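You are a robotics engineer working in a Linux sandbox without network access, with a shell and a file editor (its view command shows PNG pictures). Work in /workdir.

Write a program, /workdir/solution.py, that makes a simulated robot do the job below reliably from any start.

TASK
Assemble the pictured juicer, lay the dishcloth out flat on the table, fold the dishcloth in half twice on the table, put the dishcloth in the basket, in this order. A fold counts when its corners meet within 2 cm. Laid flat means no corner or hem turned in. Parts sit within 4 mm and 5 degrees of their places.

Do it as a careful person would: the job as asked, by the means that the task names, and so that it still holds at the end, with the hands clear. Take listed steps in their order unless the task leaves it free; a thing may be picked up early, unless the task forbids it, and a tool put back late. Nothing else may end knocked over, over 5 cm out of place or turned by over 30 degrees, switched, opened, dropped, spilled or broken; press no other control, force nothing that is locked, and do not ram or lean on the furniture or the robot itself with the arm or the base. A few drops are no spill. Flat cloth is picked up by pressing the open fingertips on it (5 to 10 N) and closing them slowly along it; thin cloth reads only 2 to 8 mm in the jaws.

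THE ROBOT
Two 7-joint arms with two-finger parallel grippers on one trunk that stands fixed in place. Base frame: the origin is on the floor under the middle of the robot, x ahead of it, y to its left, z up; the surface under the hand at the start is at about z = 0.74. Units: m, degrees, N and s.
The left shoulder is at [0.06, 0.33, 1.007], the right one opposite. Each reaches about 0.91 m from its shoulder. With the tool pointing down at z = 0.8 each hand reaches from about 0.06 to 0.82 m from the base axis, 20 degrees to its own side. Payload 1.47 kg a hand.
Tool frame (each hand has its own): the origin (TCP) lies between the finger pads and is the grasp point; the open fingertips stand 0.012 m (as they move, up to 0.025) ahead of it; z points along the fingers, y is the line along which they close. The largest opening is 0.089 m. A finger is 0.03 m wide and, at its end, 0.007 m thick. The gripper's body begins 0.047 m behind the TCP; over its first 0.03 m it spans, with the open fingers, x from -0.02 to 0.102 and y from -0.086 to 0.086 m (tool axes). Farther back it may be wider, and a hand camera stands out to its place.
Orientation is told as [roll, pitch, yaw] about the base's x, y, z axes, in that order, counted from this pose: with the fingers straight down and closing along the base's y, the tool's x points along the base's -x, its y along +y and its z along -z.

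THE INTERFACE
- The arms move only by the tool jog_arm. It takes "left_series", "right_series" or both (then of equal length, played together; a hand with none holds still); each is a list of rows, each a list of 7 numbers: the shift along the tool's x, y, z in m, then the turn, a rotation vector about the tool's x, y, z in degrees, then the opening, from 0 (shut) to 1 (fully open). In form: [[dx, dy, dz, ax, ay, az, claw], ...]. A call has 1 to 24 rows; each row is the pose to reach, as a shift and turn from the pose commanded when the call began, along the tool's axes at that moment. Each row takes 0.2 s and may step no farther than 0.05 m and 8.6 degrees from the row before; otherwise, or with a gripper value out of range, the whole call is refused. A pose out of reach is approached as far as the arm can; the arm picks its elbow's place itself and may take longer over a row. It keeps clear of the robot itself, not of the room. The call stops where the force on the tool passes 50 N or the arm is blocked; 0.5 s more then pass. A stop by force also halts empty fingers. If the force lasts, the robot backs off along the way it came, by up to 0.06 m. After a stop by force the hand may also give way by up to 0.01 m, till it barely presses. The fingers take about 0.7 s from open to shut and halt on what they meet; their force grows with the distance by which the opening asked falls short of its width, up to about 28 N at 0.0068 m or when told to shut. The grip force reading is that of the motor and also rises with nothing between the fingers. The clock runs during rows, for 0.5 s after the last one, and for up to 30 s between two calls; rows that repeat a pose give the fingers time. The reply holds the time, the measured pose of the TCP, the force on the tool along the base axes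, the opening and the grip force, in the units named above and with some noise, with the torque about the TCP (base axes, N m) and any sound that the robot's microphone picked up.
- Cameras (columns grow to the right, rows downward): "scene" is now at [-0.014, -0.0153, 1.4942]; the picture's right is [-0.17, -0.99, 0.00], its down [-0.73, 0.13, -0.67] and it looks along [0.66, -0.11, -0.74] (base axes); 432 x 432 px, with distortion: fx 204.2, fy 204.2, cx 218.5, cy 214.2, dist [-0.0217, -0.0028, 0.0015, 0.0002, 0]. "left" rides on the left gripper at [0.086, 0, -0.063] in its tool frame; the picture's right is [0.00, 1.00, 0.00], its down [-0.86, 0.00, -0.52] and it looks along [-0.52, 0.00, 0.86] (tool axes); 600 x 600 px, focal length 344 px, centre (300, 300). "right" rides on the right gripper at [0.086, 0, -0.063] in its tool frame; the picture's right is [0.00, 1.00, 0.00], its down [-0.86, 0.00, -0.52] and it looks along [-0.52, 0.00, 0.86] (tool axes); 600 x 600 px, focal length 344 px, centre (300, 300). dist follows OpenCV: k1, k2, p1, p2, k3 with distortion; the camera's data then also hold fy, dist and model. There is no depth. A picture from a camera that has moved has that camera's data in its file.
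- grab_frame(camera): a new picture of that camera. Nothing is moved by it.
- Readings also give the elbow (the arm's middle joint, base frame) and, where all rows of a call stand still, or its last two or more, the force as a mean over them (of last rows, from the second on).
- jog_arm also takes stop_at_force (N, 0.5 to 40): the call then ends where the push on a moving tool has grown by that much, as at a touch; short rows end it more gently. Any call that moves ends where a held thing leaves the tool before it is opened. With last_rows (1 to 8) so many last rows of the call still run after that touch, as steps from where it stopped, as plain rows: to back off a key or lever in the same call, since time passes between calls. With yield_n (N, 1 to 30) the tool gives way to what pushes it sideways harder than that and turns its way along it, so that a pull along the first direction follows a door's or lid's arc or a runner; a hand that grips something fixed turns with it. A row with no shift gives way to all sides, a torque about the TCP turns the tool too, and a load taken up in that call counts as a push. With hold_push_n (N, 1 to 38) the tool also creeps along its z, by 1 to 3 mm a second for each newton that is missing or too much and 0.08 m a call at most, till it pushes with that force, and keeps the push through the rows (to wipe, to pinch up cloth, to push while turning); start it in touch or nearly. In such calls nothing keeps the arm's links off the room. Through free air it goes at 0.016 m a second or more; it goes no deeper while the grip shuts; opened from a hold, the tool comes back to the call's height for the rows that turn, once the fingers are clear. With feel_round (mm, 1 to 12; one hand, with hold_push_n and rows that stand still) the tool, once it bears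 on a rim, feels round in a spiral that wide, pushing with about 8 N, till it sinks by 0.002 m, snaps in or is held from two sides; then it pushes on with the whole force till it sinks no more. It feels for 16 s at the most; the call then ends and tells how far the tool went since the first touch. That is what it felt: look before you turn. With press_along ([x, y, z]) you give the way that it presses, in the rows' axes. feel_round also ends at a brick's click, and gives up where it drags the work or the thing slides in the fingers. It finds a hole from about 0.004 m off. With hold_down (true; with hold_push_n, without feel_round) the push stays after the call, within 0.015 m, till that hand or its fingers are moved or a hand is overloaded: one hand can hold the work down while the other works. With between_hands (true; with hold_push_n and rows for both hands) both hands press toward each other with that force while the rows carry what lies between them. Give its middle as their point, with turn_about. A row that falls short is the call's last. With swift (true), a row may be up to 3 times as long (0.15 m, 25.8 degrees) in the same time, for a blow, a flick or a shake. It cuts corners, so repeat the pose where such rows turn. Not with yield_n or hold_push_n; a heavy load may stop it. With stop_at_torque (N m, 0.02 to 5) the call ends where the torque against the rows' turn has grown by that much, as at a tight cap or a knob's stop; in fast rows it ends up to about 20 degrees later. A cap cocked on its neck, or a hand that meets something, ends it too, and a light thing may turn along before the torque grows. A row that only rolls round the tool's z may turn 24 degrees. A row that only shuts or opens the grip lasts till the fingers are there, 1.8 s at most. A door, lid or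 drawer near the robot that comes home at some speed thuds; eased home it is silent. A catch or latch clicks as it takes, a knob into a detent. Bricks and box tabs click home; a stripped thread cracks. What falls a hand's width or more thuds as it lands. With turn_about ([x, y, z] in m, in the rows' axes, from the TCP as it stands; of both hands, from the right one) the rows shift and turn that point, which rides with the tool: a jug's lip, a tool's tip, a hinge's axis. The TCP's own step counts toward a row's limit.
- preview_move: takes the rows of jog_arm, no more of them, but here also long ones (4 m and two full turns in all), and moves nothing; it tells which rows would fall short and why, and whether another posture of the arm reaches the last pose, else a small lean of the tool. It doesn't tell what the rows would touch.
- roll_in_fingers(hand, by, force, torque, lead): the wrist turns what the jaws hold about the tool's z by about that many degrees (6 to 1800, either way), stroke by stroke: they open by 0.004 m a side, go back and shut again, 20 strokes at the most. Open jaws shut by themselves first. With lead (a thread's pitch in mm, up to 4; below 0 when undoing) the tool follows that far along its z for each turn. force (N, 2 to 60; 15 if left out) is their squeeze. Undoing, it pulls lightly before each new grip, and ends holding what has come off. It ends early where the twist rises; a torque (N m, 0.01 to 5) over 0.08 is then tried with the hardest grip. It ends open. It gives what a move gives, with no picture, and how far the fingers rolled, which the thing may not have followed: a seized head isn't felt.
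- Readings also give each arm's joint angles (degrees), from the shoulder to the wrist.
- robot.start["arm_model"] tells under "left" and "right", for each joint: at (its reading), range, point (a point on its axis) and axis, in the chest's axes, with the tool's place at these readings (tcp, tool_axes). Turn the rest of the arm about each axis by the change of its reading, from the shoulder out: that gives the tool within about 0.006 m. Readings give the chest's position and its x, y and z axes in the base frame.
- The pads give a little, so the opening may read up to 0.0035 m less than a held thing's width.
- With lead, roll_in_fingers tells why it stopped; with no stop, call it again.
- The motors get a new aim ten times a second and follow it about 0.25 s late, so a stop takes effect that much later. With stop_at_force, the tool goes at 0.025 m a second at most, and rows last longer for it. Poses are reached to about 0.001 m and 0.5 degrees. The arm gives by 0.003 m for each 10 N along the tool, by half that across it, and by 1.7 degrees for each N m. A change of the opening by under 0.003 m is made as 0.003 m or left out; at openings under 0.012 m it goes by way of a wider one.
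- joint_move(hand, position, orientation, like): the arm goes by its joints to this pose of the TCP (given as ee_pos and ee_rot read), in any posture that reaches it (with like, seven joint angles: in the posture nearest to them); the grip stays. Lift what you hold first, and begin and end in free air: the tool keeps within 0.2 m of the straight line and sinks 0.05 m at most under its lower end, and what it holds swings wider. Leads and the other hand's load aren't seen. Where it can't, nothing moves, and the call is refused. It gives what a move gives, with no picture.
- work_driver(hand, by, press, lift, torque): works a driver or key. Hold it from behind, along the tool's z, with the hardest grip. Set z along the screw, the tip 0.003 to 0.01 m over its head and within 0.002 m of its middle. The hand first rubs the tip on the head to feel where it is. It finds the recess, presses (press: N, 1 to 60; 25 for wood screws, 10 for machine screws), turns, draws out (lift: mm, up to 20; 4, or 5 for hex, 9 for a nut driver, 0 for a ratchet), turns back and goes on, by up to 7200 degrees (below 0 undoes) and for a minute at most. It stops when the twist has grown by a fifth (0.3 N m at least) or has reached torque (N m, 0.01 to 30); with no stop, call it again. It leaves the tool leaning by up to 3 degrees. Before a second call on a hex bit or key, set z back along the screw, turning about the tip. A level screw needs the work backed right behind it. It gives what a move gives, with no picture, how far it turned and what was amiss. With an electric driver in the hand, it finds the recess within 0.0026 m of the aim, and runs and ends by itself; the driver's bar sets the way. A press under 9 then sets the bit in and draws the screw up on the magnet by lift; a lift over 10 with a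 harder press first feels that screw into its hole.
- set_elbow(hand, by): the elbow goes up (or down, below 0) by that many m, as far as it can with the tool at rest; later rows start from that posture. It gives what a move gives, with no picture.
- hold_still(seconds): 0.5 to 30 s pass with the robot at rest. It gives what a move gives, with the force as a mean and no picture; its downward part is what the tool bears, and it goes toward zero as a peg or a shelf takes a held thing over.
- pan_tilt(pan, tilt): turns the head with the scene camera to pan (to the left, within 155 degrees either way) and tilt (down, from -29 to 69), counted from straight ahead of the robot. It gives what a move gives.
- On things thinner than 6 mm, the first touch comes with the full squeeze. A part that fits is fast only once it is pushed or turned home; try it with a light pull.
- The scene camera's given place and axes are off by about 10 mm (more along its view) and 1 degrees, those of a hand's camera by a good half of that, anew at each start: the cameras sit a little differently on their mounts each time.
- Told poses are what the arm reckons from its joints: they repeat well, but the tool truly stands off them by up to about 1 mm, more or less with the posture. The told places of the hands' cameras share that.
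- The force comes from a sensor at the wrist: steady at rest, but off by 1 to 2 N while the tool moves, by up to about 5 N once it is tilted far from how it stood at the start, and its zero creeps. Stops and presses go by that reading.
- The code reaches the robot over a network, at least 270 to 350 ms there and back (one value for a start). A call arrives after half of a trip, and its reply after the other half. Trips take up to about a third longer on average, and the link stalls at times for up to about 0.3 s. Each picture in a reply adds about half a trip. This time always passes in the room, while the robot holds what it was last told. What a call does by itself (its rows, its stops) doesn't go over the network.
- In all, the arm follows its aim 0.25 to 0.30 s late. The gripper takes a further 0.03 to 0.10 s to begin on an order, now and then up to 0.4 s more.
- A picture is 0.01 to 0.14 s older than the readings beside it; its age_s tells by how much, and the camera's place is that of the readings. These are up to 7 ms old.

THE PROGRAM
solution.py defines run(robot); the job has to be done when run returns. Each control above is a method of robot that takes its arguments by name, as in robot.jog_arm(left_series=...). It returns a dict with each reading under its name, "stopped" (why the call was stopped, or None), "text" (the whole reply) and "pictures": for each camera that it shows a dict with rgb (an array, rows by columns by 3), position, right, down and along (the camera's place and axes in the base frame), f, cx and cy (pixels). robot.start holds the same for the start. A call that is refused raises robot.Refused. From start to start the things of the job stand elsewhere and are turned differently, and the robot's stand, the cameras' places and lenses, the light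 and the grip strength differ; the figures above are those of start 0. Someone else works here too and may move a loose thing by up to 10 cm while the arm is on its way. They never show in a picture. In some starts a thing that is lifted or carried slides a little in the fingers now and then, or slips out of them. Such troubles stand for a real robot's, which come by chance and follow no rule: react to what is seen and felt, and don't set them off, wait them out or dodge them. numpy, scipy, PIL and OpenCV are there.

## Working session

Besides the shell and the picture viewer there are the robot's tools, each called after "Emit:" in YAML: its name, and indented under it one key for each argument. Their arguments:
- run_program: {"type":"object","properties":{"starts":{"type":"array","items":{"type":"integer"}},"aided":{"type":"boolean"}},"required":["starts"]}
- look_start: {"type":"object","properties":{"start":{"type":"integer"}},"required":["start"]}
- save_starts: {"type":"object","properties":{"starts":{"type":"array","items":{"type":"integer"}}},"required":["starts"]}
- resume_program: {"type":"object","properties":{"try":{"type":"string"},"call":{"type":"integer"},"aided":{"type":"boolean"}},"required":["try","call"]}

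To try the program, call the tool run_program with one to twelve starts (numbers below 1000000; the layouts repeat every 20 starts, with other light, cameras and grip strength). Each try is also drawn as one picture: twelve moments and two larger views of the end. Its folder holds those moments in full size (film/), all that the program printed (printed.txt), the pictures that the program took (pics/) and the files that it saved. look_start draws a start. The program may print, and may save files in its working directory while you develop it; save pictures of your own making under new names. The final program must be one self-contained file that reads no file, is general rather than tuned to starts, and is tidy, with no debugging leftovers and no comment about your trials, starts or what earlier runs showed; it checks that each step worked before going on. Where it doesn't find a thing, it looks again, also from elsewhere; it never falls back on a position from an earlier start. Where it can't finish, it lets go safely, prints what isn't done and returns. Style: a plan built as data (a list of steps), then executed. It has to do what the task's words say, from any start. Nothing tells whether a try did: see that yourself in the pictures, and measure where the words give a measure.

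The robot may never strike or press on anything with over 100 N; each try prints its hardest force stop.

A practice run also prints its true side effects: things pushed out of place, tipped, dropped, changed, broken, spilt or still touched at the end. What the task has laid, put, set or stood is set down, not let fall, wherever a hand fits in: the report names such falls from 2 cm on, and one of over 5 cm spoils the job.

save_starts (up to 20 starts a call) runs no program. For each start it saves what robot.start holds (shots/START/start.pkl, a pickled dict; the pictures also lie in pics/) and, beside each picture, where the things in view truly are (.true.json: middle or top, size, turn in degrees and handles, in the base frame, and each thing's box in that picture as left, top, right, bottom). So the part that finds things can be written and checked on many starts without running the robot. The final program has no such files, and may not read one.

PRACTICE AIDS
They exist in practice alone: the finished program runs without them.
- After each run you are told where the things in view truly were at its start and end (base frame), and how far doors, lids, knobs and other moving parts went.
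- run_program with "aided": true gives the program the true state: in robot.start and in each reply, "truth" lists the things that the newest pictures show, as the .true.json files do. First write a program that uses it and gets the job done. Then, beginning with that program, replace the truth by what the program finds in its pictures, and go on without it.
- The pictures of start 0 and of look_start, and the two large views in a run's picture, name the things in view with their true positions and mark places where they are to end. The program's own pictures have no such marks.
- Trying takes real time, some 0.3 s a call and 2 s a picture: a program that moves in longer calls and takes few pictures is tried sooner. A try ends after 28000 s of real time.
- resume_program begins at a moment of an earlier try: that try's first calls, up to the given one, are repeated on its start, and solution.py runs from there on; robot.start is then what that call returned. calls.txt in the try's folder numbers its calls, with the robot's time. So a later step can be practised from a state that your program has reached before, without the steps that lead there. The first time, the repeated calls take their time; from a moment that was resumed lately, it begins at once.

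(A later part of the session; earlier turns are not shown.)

```bash
cd /workdir; cat src/d_outline.py
```

```text
# ---------------------------------------------------------------- finding the cloth and the basket

CLOTH_SIZE = np.array([0.396, 0.294])
BASKET_SIZE = np.array([0.264, 0.214])
BASKET_FLOOR = TABLE + 0.005
BASKET_RIM = TABLE + 0.04
SPACING = 0.002


@dataclass(frozen=True)
class Corner:
    """A vertex of an outline, the ways that its sides run, and how true a corner it looks.

    With a sense, it is a plain spot of a hem, and its ways lead along the hem and into the cloth.
    """
    place: np.ndarray
    onward: np.ndarray
    backward: np.ndarray
    quality: float
    sense: int = 0


@dataclass(frozen=True)
class Hem:
    """Spots of one hem for the two hands; of what is not between them, `share` lies beyond the left one."""
    left: Corner
    right: Corner
    share: float = 0.5
    long: bool = False


def flawless(*flaws):
    return 1 / (1 + sum(flaw ** 2 for flaw in flaws))


class Outline:
    """The cloth's outline on the table, counter-clockwise, as all the views agree on it."""

    def __init__(self, views, centre, half=0.42, step=0.001):
        grid = Map(centre, half, step)
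        reds = np.array([grid.of(view, view.colours["red"], TABLE + 0.002) for view in views])
        shown = np.array([grid.of(view, view.unhidden, TABLE + 0.002) for view in views]) > 0.9
        anywhere = (reds * shown).max(0)
        everywhere = np.where(shown, reds, 1).min(0) * shown.any(0)
        mask = (cv2.GaussianBlur(everywhere, (0, 0), 1.0) > 0.5).astype(np.uint8)
        contours = cv2.findContours(mask, cv2.RETR_EXTERNAL, cv2.CHAIN_APPROX_NONE)[0]
        contour = max(contours, key=cv2.contourArea, default=np.zeros((1, 1, 2), np.int32))
        self.area = cv2.contourArea(contour) * step ** 2
        if self.area < 0.003:
            raise Trouble("the dishcloth is not to be seen")
        cells = contour[:, 0, ::-1]
        self.whole = bool(cv2.erode(shown.any(0).astype(np.uint8), np.ones((7, 7)))[tuple(cells.T)].all())
        parallax = cv2.distanceTransform((anywhere > 0.5).astype(np.uint8), cv2.DIST_L2, 3)
        points = np.c_[grid.origin + step * cells, step * parallax[tuple(cells.T)]]
        points = gaussian_filter1d(points, 1.5, axis=0, mode="wrap")
        run = np.r_[0, np.cumsum(np.linalg.norm(np.diff(points[:, :2], axis=0), axis=1))]
        even = np.column_stack([np.interp(np.arange(0, run[-1], SPACING), run, column) for column in points.T])
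        self.points, self.raised = even[:, :2], even[:, 2]
        (x, y), sides, angle = cv2.minAreaRect(self.points.astype(np.float32))
        self.centre, self.size = np.array([x, y]), sorted(sides, reverse=True)
        self.lengthwise = toward(angle + 90 * (sides[1] > sides[0]))

    def index_of(self, place):
        return int(np.argmin(np.linalg.norm(self.points - place, axis=1)))

    def side(self, index, sense):
        """The line through the next points in one sense: its middle, way, bend and height."""
        near = (index + sense * np.arange(3, 19)) % len(self.points)
        middle = self.points[near].mean(0)
        _, spread, axes = np.linalg.svd(self.points[near] - middle)
        way = axes[0] * np.sign(axes[0] @ (middle - self.points[index]))
        return middle, way, spread[1] / 4, self.raised[near].mean()

    def corner(self, index):
        """Fit a corner to the outline on both sides of one of its points."""
        (first, second), (onward, backward), bends, heights = zip(self.side(index, 1), self.side(index, -1))
        skew = wrap(bearing(backward) - bearing(onward) - 90)
        place = first + onward * np.linalg.lstsq(np.c_[onward, -backward], second - first)[0][0]
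        blunt = np.linalg.norm(self.points - place, axis=1).min()
        return Corner(place if blunt < 0.005 else self.points[index], onward, backward,
                      flawless(skew / 20, sum(bends) / 0.002, blunt / 0.006, sum(heights) / 0.014))

    def hem_spot(self, index, sense):
        _, way, bend, height = self.side(index, sense)
        return Corner(self.points[index], way, sense * across(way), flawless(bend / 0.001, height / 0.004), sense)

    def hem_from(self, corner, sense):
        """Spots along the outline from a corner, as far as it keeps its direction."""
        start, last = self.index_of(corner.place), corner.onward if sense > 0 else corner.backward
        for count in range(20, int(CLOTH_SIZE[0] / SPACING), 5):
            spot = self.hem_spot((start + sense * count) % len(self.points), -sense)
            if -spot.onward @ last < 0.95 or -spot.onward @ unit(spot.place - corner.place) < 0.85:
                return
            last = -spot.onward
            yield spot

    def far_hem(self, inset):
        """Spots of the far long hem, clear of its corners and of a flap at the left; None unless it lies open."""
        right, left = (corner.place for corner in self.quad[2:])
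        lack = max(CLOTH_SIZE[0] - length(left - right), 0)
        if self.area < 0.72 * CLOTH_SIZE.prod() or lack > 0.065:
            return None
        along, aside = unit(left - right), max(inset, lack)
        return Hem(self.hem_spot(self.index_of(left - aside * along), -1),
                   self.hem_spot(self.index_of(right + inset * along), 1),
                   (aside + lack) / (aside + lack + inset), long=True)

    def likely_hems(self):
        """Pairs of spots that may share a hem, each with its merit."""
        for first, second in itertools.permutations(self.corners, 2):
            way = unit(second.place - first.place)
            bulge = ((first.place - self.points) @ across(way)).max()
            facing = ramp(min(first.onward @ way, -second.backward @ way), 0.3, 0.8)
            yield first, second, facing * ramp(bulge, 0.07, 0.02)
        for corner, sense in itertools.product(self.corners, (1, -1)):
            for spot in self.hem_from(corner, sense):
                yield corner, spot, 0.35 * ramp(length(spot.place - corner.place), 0.05, 0.3)

    def same_as(self, corner):
        """This outline's corner or spot that matches one seen before, else that one itself."""
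        if corner.sense:
            seen = self.hem_spot(self.index_of(corner.place), corner.sense)
        else:
            seen = min(self.corners, key=lambda each: length(each.place - corner.place))
        return seen if length(seen.place - corner.place) < 0.06 and seen.onward @ corner.onward > 0.6 else corner

    def shows_in(self, view):
        """Whether the cloth still lies as it did."""
        normals = np.gradient(self.points, axis=0)[:, ::-1] * (-1, 1) / SPACING
        rings = np.array([np.c_[self.points + aside * normals, np.full(len(normals), TABLE + 0.002)]
                          for aside in (0.007, -0.014)])
        shown = view.sample(view.unhidden, rings).min(0) > 0.9
        inside, outside = view.sample(view.colours["red"], rings)[:, shown] > 0.5
        log("shows", shown.sum(), (inside & ~outside).mean())
        return (inside & ~outside).sum() >= 0.75 * shown.sum()

    @cached_property
    def corners(self):
        """The chief vertices of the outline's hull, counter-clockwise."""
        hull = sorted(cv2.convexHull(self.points.astype(np.float32), returnPoints=False).ravel())
        while len(hull) > 3:
            here = self.points[hull]
            before, after = np.roll(here, 1, 0) - here, np.roll(here, -1, 0) - here
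            heights = (abs(before[:, 0] * after[:, 1] - before[:, 1] * after[:, 0])
                       / np.linalg.norm(after - before, axis=1))
            if heights.min() > 0.012:
                break
            del hull[np.argmin(heights)]
        return [max((self.corner((index + shift) % len(self.points)) for shift in range(-8, 9, 2)),
                    key=lambda corner: corner.quality) for index in hull]

    @cached_property
    def quad(self):
        """The corners at the near left, the near right, the far right and the far left."""
        askew = wrap(bearing(self.lengthwise), 90)
        return [max(self.corners, key=lambda corner: corner.place @ toward(askew + angle))
                for angle in (135, 225, 315, 45)]

    @cached_property
    def frame(self):
        """Where the lines through its four sides meet, in the order of the quad."""
        corners, lines = [corner.place for corner in self.quad], []
        for start, end in zip(corners, corners[1:] + corners[:1]):
            side = end - start
            along, aside = ((self.points - start) @ np.c_[side, across(side)] / (side @ side + 1e-9)).T
            near = (abs(along - 0.5) < 0.42) & (abs(aside) * length(side) < 0.025)
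            if near.sum() < 10 or length(side) < 0.08:
                raise Trouble("the dishcloth has lost its shape")
            slope, offset = np.polyfit(along[near], aside[near], 1)
            lines.append(np.cross(np.r_[start + offset * across(side), 1],
                                  np.r_[end + (offset + slope) * across(side), 1]))
        meets = np.cross(np.roll(lines, 1, 0), lines)
        return meets[:, :2] / meets[:, 2:]

    def ends(self, way):
        """The middles of two opposite sides, the second of them this way."""
        middles = (self.frame + np.roll(self.frame, 1, 0)) / 2
        ahead = int(np.argmax((middles - self.centre) @ way / np.linalg.norm(middles - self.centre, axis=1)))
        return middles[ahead - 2], middles[ahead]

    def is_rectangle(self, size, under, over):
        """Whether it has four straight sides of this size along y and x, give or take."""
        corners = np.array([corner.place for corner in self.quad])
        sides = np.roll(corners, -1, 0) - corners
        excess = np.linalg.norm(sides, axis=1).reshape(2, 2) - size
        depths = np.array([(self.points - corner) @ across(unit(side)) for corner, side in zip(corners, sides)])
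        log("rect", excess.ravel(), depths.min(0).min().round(4), depths.min(0).max().round(4), [round(c.quality, 2) for c in self.quad])
        return bool((excess > -np.array(under)).all() and (excess < over).all() and abs(depths.min(0)).max() < 0.016)


@dataclass(frozen=True)
class Basket:
    centre: np.ndarray
    yaw: float

    def front(self):
        """The least x of its rim."""
        return self.centre[0] - (BASKET_SIZE / 2 - 0.02) @ abs(toward(self.yaw)) - 0.02

    def distance(self, xy):
        """How far points lie outside the rim; below zero, inside it."""
        local = (xy - self.centre) @ np.column_stack([toward(self.yaw), toward(self.yaw + 90)])
        beyond = abs(local) - BASKET_SIZE / 2 + 0.02
        return np.linalg.norm(np.maximum(beyond, 0), axis=-1) + np.minimum(beyond.max(-1), 0) - 0.02


def blend(grid, views, images, z):
    """The mean of what the views show on a grid."""
    shown = [grid.of(view, view.unhidden, z) > 0.99 for view in views]
    shown = [cv2.erode(each.astype(np.float32), np.ones((5, 5)))[..., None] for each in shown]
    return sum(each * np.atleast_3d(image) for each, image in zip(shown, images)) / (sum(shown) + 0.3)


def find_basket(views, centre, half, step=0.003):
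    """The basket, by the edges of its rim and its golden colour."""
    grid, patch = Map(centre, np.add(half, 0.18), step), Map((0, 0), 0.18, step)
    edges = blend(grid, views, [edge_field(grid.of(view, view.light, BASKET_RIM), 0.04) for view in views],
                  BASKET_RIM)
    wicker = blend(grid, views, [grid.of(view, view.colours["wicker"], BASKET_RIM) for view in views],
                   BASKET_RIM)[..., 0]
    found = []
    for yaw in range(-180, 0, 3):
        distance = Basket(np.zeros(2), yaw).distance(patch.xy).astype(np.float32)
        angle = 2 * np.arctan2(*np.gradient(distance))
        rim, inside, around = (zone.astype(np.float32) / zone.sum() for zone in (
            abs(distance + 0.004) < 0.006, abs(distance + 0.02) < 0.015, abs(distance - 0.025) < 0.01))
        score = (cv2.filter2D(edges[..., 0], -1, rim * np.cos(angle))
                 + cv2.filter2D(edges[..., 1], -1, rim * np.sin(angle))
                 + cv2.filter2D(wicker, -1, 0.5 * (inside - around)))
        found.append((float(score.max()), Basket(grid.peak(score), yaw)))
    score, basket = max(found, key=lambda each: each[0])
    log("basket", score, basket)
    if score < 0.3:
        raise Trouble("the basket is not to be seen")
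    return basket


def table_corner(views):
    """The table's near edge and its right end: where along x and along y the bright top begins."""
    def brink(grid, axis):
        steps = [np.gradient(grid.of(view, view.light[..., 0].copy(), TABLE), axis=axis) for view in views]
        profile = np.clip(blend(grid, views, steps, TABLE), -0.3, 0.3).sum((1 - axis, 2))
        return float(grid.origin[axis] + grid.step * np.argmax(profile))

    edge = brink(Map((0.3, -0.25), (0.18, 0.3), 0.002), 0)
    return edge, brink(Map((edge + 0.09, -0.7), (0.06, 0.15), 0.002), 1)
```

```bash
cd /workdir; sed -n 1,420p src/e_cloth.py
```

```text
# ---------------------------------------------------------------- handling the cloth

PINCH_OPENING = 0.042
PINCH_FORCE = 8
PINCH_PITCHES = (0, 6, -6, 12, -12, 18, -18)
PINCH_DEPTH = -0.005
CORNER_INSETS = (0.011, 0.024, 0.04, 0.055)
FLAP = PINCH_OPENING + PINCH_DEPTH
JUICER_SHAPE = ((0.095, TABLE + 0.11), (0.068, TABLE + 0.15), (0.03, TABLE + 0.18))
SHELF_FRONT = 0.27
HANG_HEIGHT = TABLE + 0.39
TRAILS = {"left": ((0.15, -0.27), (0.15, -0.03)), "right": ((0.15, -0.43), (0.15, -0.03))}
RIDGE_INSET = 0.016
RIDGE_RISE = ((-0.03, 0.056), (-0.06, 0.104), (-0.09, 0.136), (-0.12, 0.147))
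RIDGE_FALL = ((-0.075, 0.13), (-0.035, 0.102), (-0.005, 0.065), (0.015, 0.028), (0.025, 0.012))
SLIDE_OPENING = 0.05
SLIDE_INSET = 0.095
BESIDE_BASE = -0.53
OVERHANG = 0.027
SCOOP_DEPTH = 0.021
SCOOP_LEAN = 45
SCOOP_PATH = ((-0.06, 0.03), (-0.06, -0.04), (-0.007, -0.04), (-0.006, 0.0))
STOW_LEANS = (4, 30)


@dataclass(frozen=True)
class Pinch:
    """The open hand's pose on the cloth, and how it shifts as the fingers shut."""
    tool: np.ndarray
    draw: np.ndarray


def hem_pinch(hem, inward, yaw, depth, lean, pitch):
    """A pinch that draws the outer finger in from `depth` inside a hem, at a yaw near the given one."""
    yaw += wrap(bearing(across(inward)) - yaw, 180)
    tool = tips_at(hem + (depth + PINCH_OPENING / 2) * inward, TABLE + FINGER_WIDTH / 2 * abs(toward(pitch)[1]),
                   yaw, pitch * toward(yaw) + lean * inward, PINCH_OPENING)
    return Pinch(tool, PINCH_OPENING / 2 * inward)


def tips_of(tool, opening=0.0):
    """A tool's pose, moved to the middle between its fingertips."""
    return tool + np.r_[tip_ahead(opening) * axes_of(tool)[:, 2], 0, 0, 0]


def laying_curve(drop, room, power=1.4):
    """How far back and how high a hand passes so that hanging cloth comes to lie behind it.

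    What `room` there is beyond the cloth's `drop` goes into drawing it along, first and last.
    """
    angles, last = np.linspace(0, math.pi / 2, 15), np.clip((room - drop) / 2, 0, 0.025)
    run = min(room, drop)
    curve = np.c_[last + run * (1 - np.sin(angles) ** (2 / power)), (drop - 0.02) * np.cos(angles) ** (2 / power)]
    return np.vstack([(room, curve[0, 1]), curve, (0, 0)])


class Cloth:
    """The dishcloth, its basket, and both hands' work on them."""

    def __init__(self, body, juicer):
        self.body, self.juicer = body, juicer
        self.outline = self.basket = self.basket_home = self.edge = self.end = None
        self.pinches, self.tried, self.perch = {}, [], 0.0

    # Looking

    def search(self):
        """Find the cloth, the basket and the table's near right corner from high above."""
        self.body.park("left")
        views = survey(self.body, "right", CLOTH_SURVEY)
        self.basket = find_basket(views, (0.75, -0.3), (0.22, 0.25))
        self.basket_home = self.basket_home or self.basket
        self.edge, self.end = table_corner(views)
        log("table", self.edge, self.end)
        self.outline = Outline(views, (0.45, -0.3), step=0.002)

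    def views_of(self, xy, *stations):
        """Pictures by the right hand from stations (shift, slant), with the left hand out of the way."""
        if self.body.aim["left"][1] < 0.3:
            self.body.park("left")
        tools = [viewpoint(np.r_[xy + shift, TABLE], 0.46, 180, slant) for shift, slant in stations]
        return self.body.survey("right", map(self.body.arms["right"].nearest, tools))

    def look(self):
        """Measure the cloth's outline from two sides; look farther afield if it is not to be seen."""
        for _ in range(3):
            views = self.views_of(self.outline.centre, ((-0.1, -0.08), 15), ((-0.1, 0.08), 31))
            try:
                self.outline = Outline(views, self.outline.centre)
            except Trouble:
                self.search()
                continue
            log("look", SPY.outline(self.outline))
            if self.outline.whole:
                return self.outline
        raise Trouble("the dishcloth is not to be seen as a whole")

    def corner_below(self, hand, corner):
        """A corner as the hovering hand sees it."""
        seen = Outline([self.body.look(hand)], corner.place, half=0.1).same_as(corner)
        log("below", hand, corner.place, seen is not corner and (seen.place, round(seen.quality, 2)), SPY.cloth())
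        return seen

    # Pinching

    def clearance(self, tool, opening):
        """The hand's distance from the juicer, the basket and the shelf at the table's end."""
        points = hand_points(tool, opening)
        radial = np.linalg.norm(points[:, :2] - self.juicer.seen[STAND].foot[:2], axis=1)
        gaps = [np.maximum(radial - radius, points[:, 2] - top) for radius, top in JUICER_SHAPE]
        gaps.append(np.maximum(self.basket.distance(points[:, :2]), points[:, 2] - BASKET_RIM - 0.005))
        gaps.append(np.maximum(points[:, 1] - self.end + 0.01, self.edge + SHELF_FRONT - points[:, 0]))
        return float(np.min(gaps))

    def plan_corner(self, hand, corner, yaw, depth=PINCH_DEPTH, lean=2):
        """A pinch with room and reach on that side of a corner which runs along the yaw, or None."""
        arm = self.body.arms[hand]
        hem, side = sorted((corner.onward, corner.backward), key=lambda way: -abs(way @ toward(yaw)))
        inward = across(hem) * np.sign(across(hem) @ side)
        for deeper, inset, pitch in itertools.product((0, 0.01, 0.02), CORNER_INSETS, PINCH_PITCHES):
            if pitch * toward(yaw) @ hem > 0:
                inset += 0.01  # The fingertips touch with that edge alone which is next to the corner.
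            pinch = hem_pinch(corner.place + inset * hem, inward, yaw, depth + deeper, lean, pitch)
            if (not arm.strain(pinch.tool) and not arm.strain(shifted(pinch.tool, z=0.08))
                    and self.clearance(pinch.tool, PINCH_OPENING) > 0.004 and self.body.reaches(hand, pinch.tool)):
                return pinch
        return None

    def hover(self, hand, tool, opening=PINCH_OPENING, elbow_out=0.0):
        body, level = self.body, self.juicer.level()
        if elbow_out:
            body.swing(hand, body.arms[hand].nearest(at_height(tool, level + 0.05)), elbow_out)
        body.travel(hand, shifted(tool, z=0.08), level, opening)

    def pinch(self, pinches):
        """Press the open fingertips on the cloth and shut them slowly; tell whether they all hold it."""
        body, shares = self.body, np.r_[np.zeros(7), np.linspace(0, 1, 12)]
        self.pinches.update(pinches)
        body.follow({hand: [shifted(pinch.tool, z=0.04), shifted(pinch.tool, z=0.012)]
                     for hand, pinch in pinches.items()}, step=0.02)
        body.follow({hand: [np.r_[shifted(body.aim[hand], share * pinch.draw), (1 - share) * PINCH_OPENING]
                            for share in shares] for hand, pinch in pinches.items()},
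                    wait=2, hold_push_n=PINCH_FORCE, press_along=(-UP @ axes_of(body.aim[min(pinches)])).tolist())
        self.perch = max(body.tool(hand)[2] - pinch.tool[2] for hand, pinch in pinches.items())
        for _ in range(2):
            if not body.follow({hand: [np.r_[shifted(pinch.tool, pinch.draw, 0.012), 0]]
                                for hand, pinch in pinches.items()}, wait=1):
                break
        log("pinched", [(hand, body.width(hand)) for hand in pinches], SPY.cloth())
        if all(map(self.holds, pinches)):
            return True
        body.follow({hand: [np.r_[body.aim[hand], PINCH_OPENING]] for hand in pinches}, wait=3)
        body.follow({hand: [shifted(pinch.tool, z=0.08)] for hand, pinch in pinches.items()})
        return False

    def holds(self, hand):
        return self.body.opening[hand] == 0 and 0.0007 < self.body.width(hand) < 0.02

    def take_corner(self, hand, corner, yaw, elbow_out=0.0):
        """Look at a corner from close by and pinch it; try deeper, or leaning if a finger rested on a ridge."""
        self.hover(hand, self.plan_corner(hand, corner, yaw).tool, elbow_out=elbow_out)
        depth, lean = PINCH_DEPTH, 2
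        for _ in range(3):
            corner = self.corner_below(hand, corner)
            pinch = self.plan_corner(hand, corner, yaw, depth, lean)
            if not pinch:
                break
            if self.pinch({hand: pinch}):
                return
            if self.perch > 0.004:
                lean = min(lean + math.degrees(self.perch / PINCH_OPENING), 16)
            else:
                depth, lean = depth + 0.007, 2
        raise Trouble(f"the {hand} hand has not got hold of the dishcloth")

    # Carrying

    def tips(self, hand):
        return tips_of(self.body.aim[hand])

    def holding_pose(self, hand, tips):
        return self.body.arms[hand].leaning(tips[:2], tips[2], tips[5], tips[3:5])

    def carry(self, ways, **options):
        """Lead the fingertips that hold the cloth through poses."""
        self.body.follow({hand: [self.holding_pose(hand, tips) for tips in way] for hand, way in ways.items()},
                         **options)
        stopped = str(self.body.reading["stopped"])
        if not all(map(self.holds, ways)) or "left the tool" in stopped:
            raise Trouble("the dishcloth has slipped from a hand")
        if "blocked" in stopped or "passed its limit" in stopped:
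            raise Trouble("a hand is held up with the dishcloth")

    def hem_ways(self, span, direction, middles):
        """Both hands' ways as they hold a hem that runs in a direction; one behind the other, they lean apart."""
        ways = {"left": [], "right": []}
        for *middle, z in middles:
            apart = ramp(direction, -90, -20) * ramp(z, TABLE + 0.06, TABLE + 0.28)
            near, far = (middle + side * span / 2 * toward(direction) for side in (-1, 1))
            ways["left"].append(pose(near, z, direction + 180, (0, -60 * apart * ramp(-near[1], 0.02, 0.35))))
            ways["right"].append(pose(far, z, direction + 180, (15 * apart, 30 * apart)))
        return ways

    def smooth_out(self, outwards):
        """Let go by pressing on the table and pushing the hem outward with the leading finger."""
        body, shares = self.body, np.r_[np.zeros(4), np.linspace(0, 1, 12)]
        body.follow({hand: [np.r_[shifted(body.aim[hand], opening / 2 * way), opening]
                            for opening in shares * PINCH_OPENING] for hand, way in outwards.items()},
                    wait=1, hold_push_n=4)
        body.follow({hand: [shifted(body.aim[hand], z=0.06)] for hand in outwards}, step=0.015)
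        log("released", SPY.cloth())

    def let_go(self, ways, opening, stroke=0.0):
        """Open with the trailing finger still, so that what was held tips over, and stroke that flat."""
        body = self.body
        body.follow({hand: [np.r_[shifted(body.aim[hand], shift * way), opening]
                            for shift in (opening / 2, opening / 2 + stroke)] for hand, way in ways.items()}, step=0.004)
        body.follow({hand: [shifted(body.aim[hand], z=0.06)] for hand in ways}, step=0.02)
        log("released", SPY.cloth())

    def outward(self, hand):
        """Where the side of the hand is that was outside the hem as it pinched."""
        pinch = self.pinches[hand]
        return -toward(bearing(pinch.draw) + self.body.aim[hand][5] - pinch.tool[5])

    def put_down(self):
        """Trail what a hand still holds onto the table, and let go of it."""
        body, keeper = self.body, next(filter(self.holds, reversed(HANDS)), None)
        for hand in HANDS:
            if hand != keeper:
                body.grip(hand, max(body.opening[hand], PINCH_OPENING))
                body.park(hand)
        if keeper:
            if self.tips(keeper)[2] > TABLE + 0.1:
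                self.trail(keeper)
            self.lead(keeper, pose(self.tips(keeper), TABLE + 0.008, body.aim[keeper][5]))
            body.grip(keeper, PINCH_OPENING)
            body.move(keeper, shifted(body.aim[keeper], z=0.06), step=0.02)
        log("released", SPY.cloth())

    def lead(self, hand, *way):
        """Lead one hand's fingertips through poses, or as near to them as it gets."""
        self.body.move(hand, *(self.body.arms[hand].nearest(self.holding_pose(hand, tips)) for tips in way), step=0.03)

    def trail(self, hand):
        """Draw the cloth that hangs from one hand out on the table."""
        start, end = (self.place() + shift for shift in TRAILS[hand])
        yaw, way = self.body.aim[hand][5], unit(end - start)
        self.lead(hand, *(pose(end - back * way, TABLE + 0.008 + up, yaw)
                          for back, up in laying_curve(0.4, length(end - start))))

    # Spreading

    def place(self):
        """The near left corner of the place where the cloth is to lie."""
        return np.array([self.edge + 0.012, min(self.juicer.seen[STAND].foot[1] - 0.125, -0.04)])

    def can_take(self, hem):
        yaw = bearing(hem.left.place - hem.right.place)
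        return self.plan_corner("left", hem.left, yaw) and self.plan_corner("right", hem.right, yaw)

    def best_hem(self):
        """The two spots that most surely share a hem and that the hands can take, or None."""
        choices = []
        for *pair, merit in self.outline.likely_hems():
            left, right = sorted(pair, key=lambda spot: spot.place @ toward(-45))
            places, apart = np.r_[left.place, right.place], length(left.place - right.place)
            merit *= left.quality * right.quality * ramp(apart, 0.14, 0.2) * ramp(apart, 0.415, 0.402)
            choices.append((merit * 0.5 ** sum(length(places - each) < 0.06 for each in self.tried), Hem(left, right)))
        for merit, hem in sorted(choices, key=lambda choice: -choice[0]):
            if merit > 0.004 and self.can_take(hem):
                log("side", round(merit, 3), hem.left.place, hem.left.sense, hem.right.place, hem.right.sense)
                self.tried.append(np.r_[hem.left.place, hem.right.place])
                return hem
        return None

    def span(self):
        return length(self.tips("right")[:3] - self.tips("left")[:3])

    def tension(self):
        """How hard the hem pulls the hands together."""
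        self.body.reading = self.body.robot.hold_still(seconds=0.5)
        return (self.body.force("left") - self.body.force("right")) @ unit(
            self.tips("right")[:3] - self.tips("left")[:3]) / 2

    def hang(self, direction):
        """Lift the cloth by both hands and draw its hem taut; tell how far apart they are."""
        middle, span = np.r_[self.place() + (0.17, -0.12), HANG_HEIGHT], min(self.span() - 0.01, 0.3)
        gaps = self.basket.distance(self.outline.points)
        away = 0.06 * (gaps.min() < 0.01) * unit(self.outline.points[gaps.argmin()] - self.basket.centre)
        self.carry({hand: [at_height(shifted(self.tips(hand), away), TABLE + up) for up in (0.03, 0.1)] + way
                    for hand, way in self.hem_ways(span, direction, [middle]).items()}, step=0.03, wait=3)
        slack = self.tension()
        log("hung", span, slack, SPY.cloth())
        for _ in range(5):
            self.carry(self.hem_ways(0.42, direction, [middle]), stop_at_force=3, step=0.01)
            pull = self.tension() - slack
            log("stretched", self.span(), pull, SPY.cloth())
            if pull > 1 or self.span() > 0.41:
                break
        return self.span() - pull / 600 - 0.002

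    def shake_out(self, hem):
        """Take the cloth by two spots of a hem, let it hang and lay it down again."""
        direction = bearing(hem.right.place - hem.left.place)
        crowded = direction > -70 or not hem.long
        self.take_corner("right", hem.right, direction + 180, elbow_out=0.18 * crowded)
        if crowded:
            tips = self.tips("right")
            self.carry({"right": [pose(tips, TABLE + 0.03, tips[5], (0, 30 * ramp(tips[1] - self.end, 0.1, 0.25)))]})
        self.take_corner("left", hem.left, direction + 180)
        span, corner = self.hang(np.clip(direction, -90, -20)), self.place()
        if hem.long or span > 0.31:
            direction, way, (wide, long) = -90, toward(180), CLOTH_SIZE
        else:
            direction, way, (long, wide) = 0, toward(90), CLOTH_SIZE
            corner[0] = max(self.edge - 0.02, 0.2)
        middle = corner + (span / 2 + hem.share * (wide - span)) * toward(direction)
        end = np.r_[middle - FLAP * way, TABLE + 0.008]
        most = long + 0.05 if direction else min(long + 0.05, end[1] - self.end - 0.1)
        for room in np.arange(most, long - 0.15, -0.01):
            middles = [end + np.r_[-back * way, up] for back, up in laying_curve(long - FLAP, room)]
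            ways = self.hem_ways(span, direction, [middles[0] + 0.04 * UP, *middles])
            if not self.body.arms["left"].strain(self.holding_pose("left", ways["left"][0])):
                break
        self.carry({hand: way[:1] for hand, way in ways.items()}, step=0.03, wait=4)
        log("over", room, SPY.cloth())
        self.carry({hand: way[1:] for hand, way in ways.items()}, step=0.045)
        log("laid", SPY.cloth())
        if direction and self.outward("right") @ way < 0:
            self.let_go(dict.fromkeys(HANDS, way), PINCH_OPENING, FLAP + 0.016)
        else:
            self.smooth_out(dict.fromkeys(HANDS, way))

    def draw_out(self):
        """Lift the cloth with the right hand, by a corner if one can be had, and trail it onto the table."""
        for corner in sorted(self.outline.corners, key=lambda corner: -corner.quality):
            yaw = 180 + wrap(bearing(corner.onward), 180)
            if self.plan_corner("right", corner, yaw):
                log("draw", corner.place)
                self.take_corner("right", corner, yaw)
                self.carry({"right": [at_height(self.tips("right"), HANG_HEIGHT)]}, step=0.03)
                return self.put_down()
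        raise Trouble("no corner of the dishcloth can be taken")

    def look_at_basket(self):
        views = self.views_of(self.basket.centre, ((0, -0.08), -10), ((0, 0.08), -15))
        self.basket = find_basket(views, self.basket.centre, 0.13)
        return views

    def move_basket(self, goal):
        """Take the basket by the long side of its rim that leads the way, and slide it to a new place."""
        log("nudge", goal)
        body, side = self.body, np.sign(goal.centre[0] - self.basket.centre[0]) * (BASKET_SIZE[1] / 2 - 0.004)
        start, end = (pose(each.centre + side * toward(each.yaw + 90), BASKET_RIM - 0.014, each.yaw + 180)
                      for each in (self.basket, goal))
        tool = self.holding_pose("right", start)
        self.hover("right", tool)
        if not body.move("right", shifted(tool, z=0.03), tool, stop_at_force=6):
            body.grip("right", 0, rows=4)
            log("rim", body.width("right"))
            body.move("right", tool + end - start, step=0.006)
            body.grip("right", PINCH_OPENING, rows=3)
        body.move("right", shifted(body.aim["right"], z=0.06))
        self.look_at_basket()

    def make_room(self):
        """Look at the basket, and slide it back as far as it stands in the flat cloth's place."""
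        self.look_at_basket()
        lack = self.place()[0] + CLOTH_SIZE[1] + 0.04 - self.basket.front()
        if lack > 0.01:
            self.move_basket(replace(self.basket, centre=self.basket.centre + (lack, 0)))

    def iron_corners(self):
        """Where the cloth is flat but for curled corners, stroke those outward."""
        frame = self.outline.frame
        for count, corner in enumerate(frame):
            cut = np.linalg.norm(self.outline.points - corner, axis=1).min()
            if cut > 0.007:
                way = unit(unit(corner - frame[count - 1]) + unit(corner - frame[count - 3]))
                yaw = 180 + wrap(bearing(across(way)), 180)
                tool = tips_at(corner - min(2 * cut + 0.014, 0.05) * way, TABLE + 0.001, yaw)
                log("iron", count, cut)
                self.hover("right", tool, 0.0)
                self.body.move("right", shifted(tool, z=0.008), step=0.02)
                self.smooth_out({"right": way})

    def lies_flat(self):
        outline = self.look()
        return (outline.is_rectangle(CLOTH_SIZE, 0.014, 0.01) and min(corner.quality for corner in outline.quad) > 0.4
                and outline.points[:, 0].min() > self.edge - 0.012)

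    def spread(self):
        """Shake the cloth out until it is seen to lie flat.

        The far long hem is preferred: laid down at the near side, it is turned over and can be stroked flat.
        """
        self.look()
        for count in range(14):
            hem = self.outline.far_hem(0.03 + 0.012 * ((count + 2) % 3))
            log("far", hem and (hem.left.place, hem.right.place, hem.share, bool(self.can_take(hem))))
            if not (hem and self.can_take(hem)):
                hem = self.best_hem()
            try:
                self.shake_out(hem) if hem else self.draw_out()
            except Trouble:
                log("SLIP", sys.exc_info()[1])
                self.put_down()
            self.make_room()
            if self.lies_flat():
                return
        raise Trouble("the dishcloth does not lie flat")

    # Folding

    def fold_lengthwise(self):
        """Pinch up the middle line with both hands, let the halves hang and lay them down together."""
        left, right = self.outline.ends(toward(-90))
```

```bash
cd /workdir; sed -n 415,580p src/e_cloth.py
```

```text
    # Folding

    def fold_lengthwise(self):
        """Pinch up the middle line with both hands, let the halves hang and lay them down together."""
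        left, right = self.outline.ends(toward(-90))
        along = unit(right - left)
        away, yaw = across(along), bearing(-along)
        spots = {"right": right - RIDGE_INSET * along, "left": left + RIDGE_INSET * along}
        pinches = {hand: Pinch(tips_at(spot, TABLE, yaw, opening=PINCH_OPENING), np.zeros(2))
                   for hand, spot in spots.items()}
        for hand, pinch in pinches.items():
            if self.clearance(pinch.tool, PINCH_OPENING) < 0.004:
                raise Trouble("there is no room beside the dishcloth")
            self.hover(hand, pinch.tool)
            if not self.outline.shows_in(self.body.look(hand)):
                raise Trouble("the dishcloth has moved")
        if not self.pinch(pinches):
            raise Trouble("the hands have not got hold of the dishcloth")
        for path, step, wait in ((RIDGE_RISE, 0.02, 5), (RIDGE_FALL, 0.0495, 1)):
            self.carry({hand: [pose(spot + out * away, TABLE + up, yaw) for out, up in path]
                        for hand, spot in spots.items()}, step=step, wait=wait)
            log("ridge", SPY.cloth())
        self.let_go(dict.fromkeys(HANDS, away), 0.03, 0.026)
        if not self.look().is_rectangle(CLOTH_SIZE / (1, 2), (0.016, 0.014), (0.012, 0.008)):
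            raise Trouble("the corners of the first fold do not meet")

    def slide(self, end, way, goal, goal_way):
        """Press on the folded cloth behind an end that points some way, and lead that end to a goal."""
        body, path = self.body, []
        start, stop = end - SLIDE_INSET * way, goal - SLIDE_INSET * goal_way
        twist = wrap(bearing(goal_way) - bearing(way))
        tool = tips_at(start, TABLE + 0.004, 90 + wrap(bearing(goal_way), 180) - twist, opening=SLIDE_OPENING)
        self.hover("right", tool, SLIDE_OPENING)
        if not self.outline.shows_in(body.look("right")):
            raise Trouble("the dishcloth has moved")
        for share in np.linspace(0, 1, 9)[1:]:
            place = start + share * (stop - start)
            rim = place + (self.outline.points - start) @ turn(-share * twist * UP)[:2, :2]
            back = sum(self.basket.distance(rim - (each, 0)).min() < 0.003 for each in np.arange(10) * 0.003) * 0.003
            path.append(pose(place - start - (back, 0), 0, share * twist))
        body.move("right", shifted(tool, z=0.008), step=0.02)
        body.move("right", body.aim["right"], wait=9, hold_push_n=4)
        body.move("right", *(body.aim["right"] + shift for shift in path), step=0.012, hold_push_n=4)
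        body.move("right", shifted(body.aim["right"], z=0.06))
        log("slid", SPY.cloth())

    def turn_to_edge(self):
        """Turn the strip until it lies straight, with its right end at the table's edge beside the base."""
        tail, head = self.outline.ends(toward(-90))
        long, goal = length(head - tail), np.array([self.edge - 0.008, max(BESIDE_BASE, self.end + 0.083)])
        lane = unit((long, max(goal[1], self.end + 0.11) - goal[1]))
        self.slide(head, unit(head - tail), goal - 0.01 * lane, -lane)
        self.outline.centre = goal + (long / 2, 0.03)
        for attempt in range(3):
            far_right, far_left = (corner.place for corner in self.look().quad[2:])
            if attempt and self.outline.is_rectangle((CLOTH_SIZE[1] / 2, long), 0.016, 0.012):
                return
            self.slide((far_left + far_right) / 2, across(unit(far_right - far_left)), goal + long * lane, lane)
        raise Trouble("the dishcloth does not lie straight at the table's edge")

    def jut_out(self):
        """Pull the near end over the table's edge; tell where the two ends are then."""
        tail, head = self.outline.ends(toward(180))
        way = unit(head - tail)
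        shift = way * (self.edge - OVERHANG - head[0]) / way[0]
        self.slide(head, way, head + shift, way)
        log("jut", tail + shift, head + shift)
        return tail + shift, head + shift

    def scoop(self, tail, head):
        """Take the end that juts out between the fingers, from below and above; tell how deep they hold it."""
        body, inward = self.body, unit(tail - head)
        brink = head + inward * (self.edge - head[0]) / inward[0]

        def jaws(low, opening):
            onward, up = low + opening / 2 * toward(SCOOP_LEAN)
            return np.r_[tips_at(brink + onward * inward, TABLE + up, bearing(inward) + 90, SCOOP_LEAN * inward,
                                 opening), opening]

        way = [jaws(low, 0.085) for low in SCOOP_PATH]
        body.travel("right", way[0][:6], TABLE + 0.16, 0.085)
        SPY.snap()
        if body.move("right", *way[1:], step=0.012):
            body.move("right", *way[1::-1], step=0.012)
            raise Trouble("the right hand is held up at the table's edge")
        body.move("right", *(jaws(SCOOP_PATH[-1], opening) for opening in np.linspace(0.085, 0, 10)), wait=3)
        log("scooped", body.width("right"), SPY.cloth())
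        SPY.snap()
        if not self.holds("right"):
            raise Trouble("the right hand has not got hold of the dishcloth")
        return length(brink - head) + SCOOP_PATH[-1][0]

    def fold_across(self):
        """Take one end at the table's edge and lay it over onto the other."""
        self.turn_to_edge()
        tail, head = self.jut_out()
        depth, inward = self.scoop(tail, head), unit(tail - head)
        start = self.tips("right")
        end = pose(tail - (depth + 0.003) * inward, TABLE + 0.01, start[5], -15 * inward)
        self.carry({"right": [shifted(start + share * (end - start), z=0.12 * math.sin(share * math.pi) ** 0.8)
                              for share in (1 - np.cos(np.linspace(0, 3.14, 15)[1:])) / 2]}, step=0.02, wait=1)
        log("over", SPY.cloth())
        SPY.snap()
        self.let_go({"right": inward}, PINCH_OPENING)
        SPY.snap()
        self.outline.centre = (3 * tail + head) / 4
        if not self.look().is_rectangle(CLOTH_SIZE[::-1] / 2, (0.014, 0.016), (0.014, 0.008)):
            raise Trouble("the corners of the second fold do not meet")

    # Stowing

    def basket_way(self, depth):
        """Poses that trail the hanging cloth over the basket's left end, pitched no more than the reach needs.

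        The fingers lean toward the cloth's free end, so that its layers are bent little and keep together.
        """
        drop, arm = CLOTH_SIZE[0] / 2 - depth, self.body.arms["right"]
        for pitch in range(0, 27, 3):
            lengthwise, way = (toward(self.basket.yaw + angle) for angle in (0, 0.55 * pitch))
            end = self.basket.centre + (0.08 - depth) * lengthwise - (pitch / 2000, 0)
            hang = drop * toward(pitch)[0] + CLOTH_SIZE[1] / 4 * toward(pitch)[1]
            poses = [pose(end - back * way, BASKET_FLOOR + 0.015 + up, bearing(way) + 270,
                          pitch * across(way) - np.interp(up, (0, 0.13), STOW_LEANS) * lengthwise)
                     for back, up in laying_curve(hang + 0.004, 0.2)]
            if not any(arm.strain(tips_at(tips, tips[2], tips[5], tips[3:5])) for tips in poses[9:]):
                break
        log("basket way", pitch, 1)
        return [shifted(poses[0], z=0.045), *poses], way, pitch

    def fetch_basket(self):
        """Look at the basket, and draw it a little nearer and straighter if it is hard to reach."""
        self.look_at_basket()
        if self.basket_way(SCOOP_DEPTH)[2] > 9:
            home = self.basket_home
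            self.move_basket(Basket(home.centre - 0.04 * toward(self.body.arms["right"].heading(home.centre)),
                                    home.yaw + np.clip(-100 - home.yaw, -25, 0)))

    def stow(self):
        """Take the folded cloth by its creased end and lay it in the basket, trailing it over the rim."""
        ends = self.jut_out()
        self.fetch_basket()
        laying, way, _ = self.basket_way(self.scoop(*ends))
        start, rise = self.tips("right"), laying[0][2] - TABLE
        lifting = [pose(start[:2] + (back, 0), start[2] + up, start[5], start[3:5] * (1 - up / rise))
                   for back, up in laying_curve(rise, 0.13)[::-1]]
        self.carry({"right": [*lifting, laying[0]]}, step=0.02, wait=3)
        log("over", SPY.cloth())
        SPY.snap()
        self.carry({"right": laying[1:]}, step=0.03)
        log("laid", SPY.cloth())
        SPY.snap()
        self.let_go({"right": way}, 0.03, 0.01)
        SPY.snap()
        self.outline = Outline(self.look_at_basket(), self.basket.centre)
        log("look", SPY.outline(self.outline))
        log("stowed", self.basket.distance(self.outline.points).max())
        if self.basket.distance(self.outline.points).max() > 0.01:
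            raise Trouble("the dishcloth is not in the basket")
```

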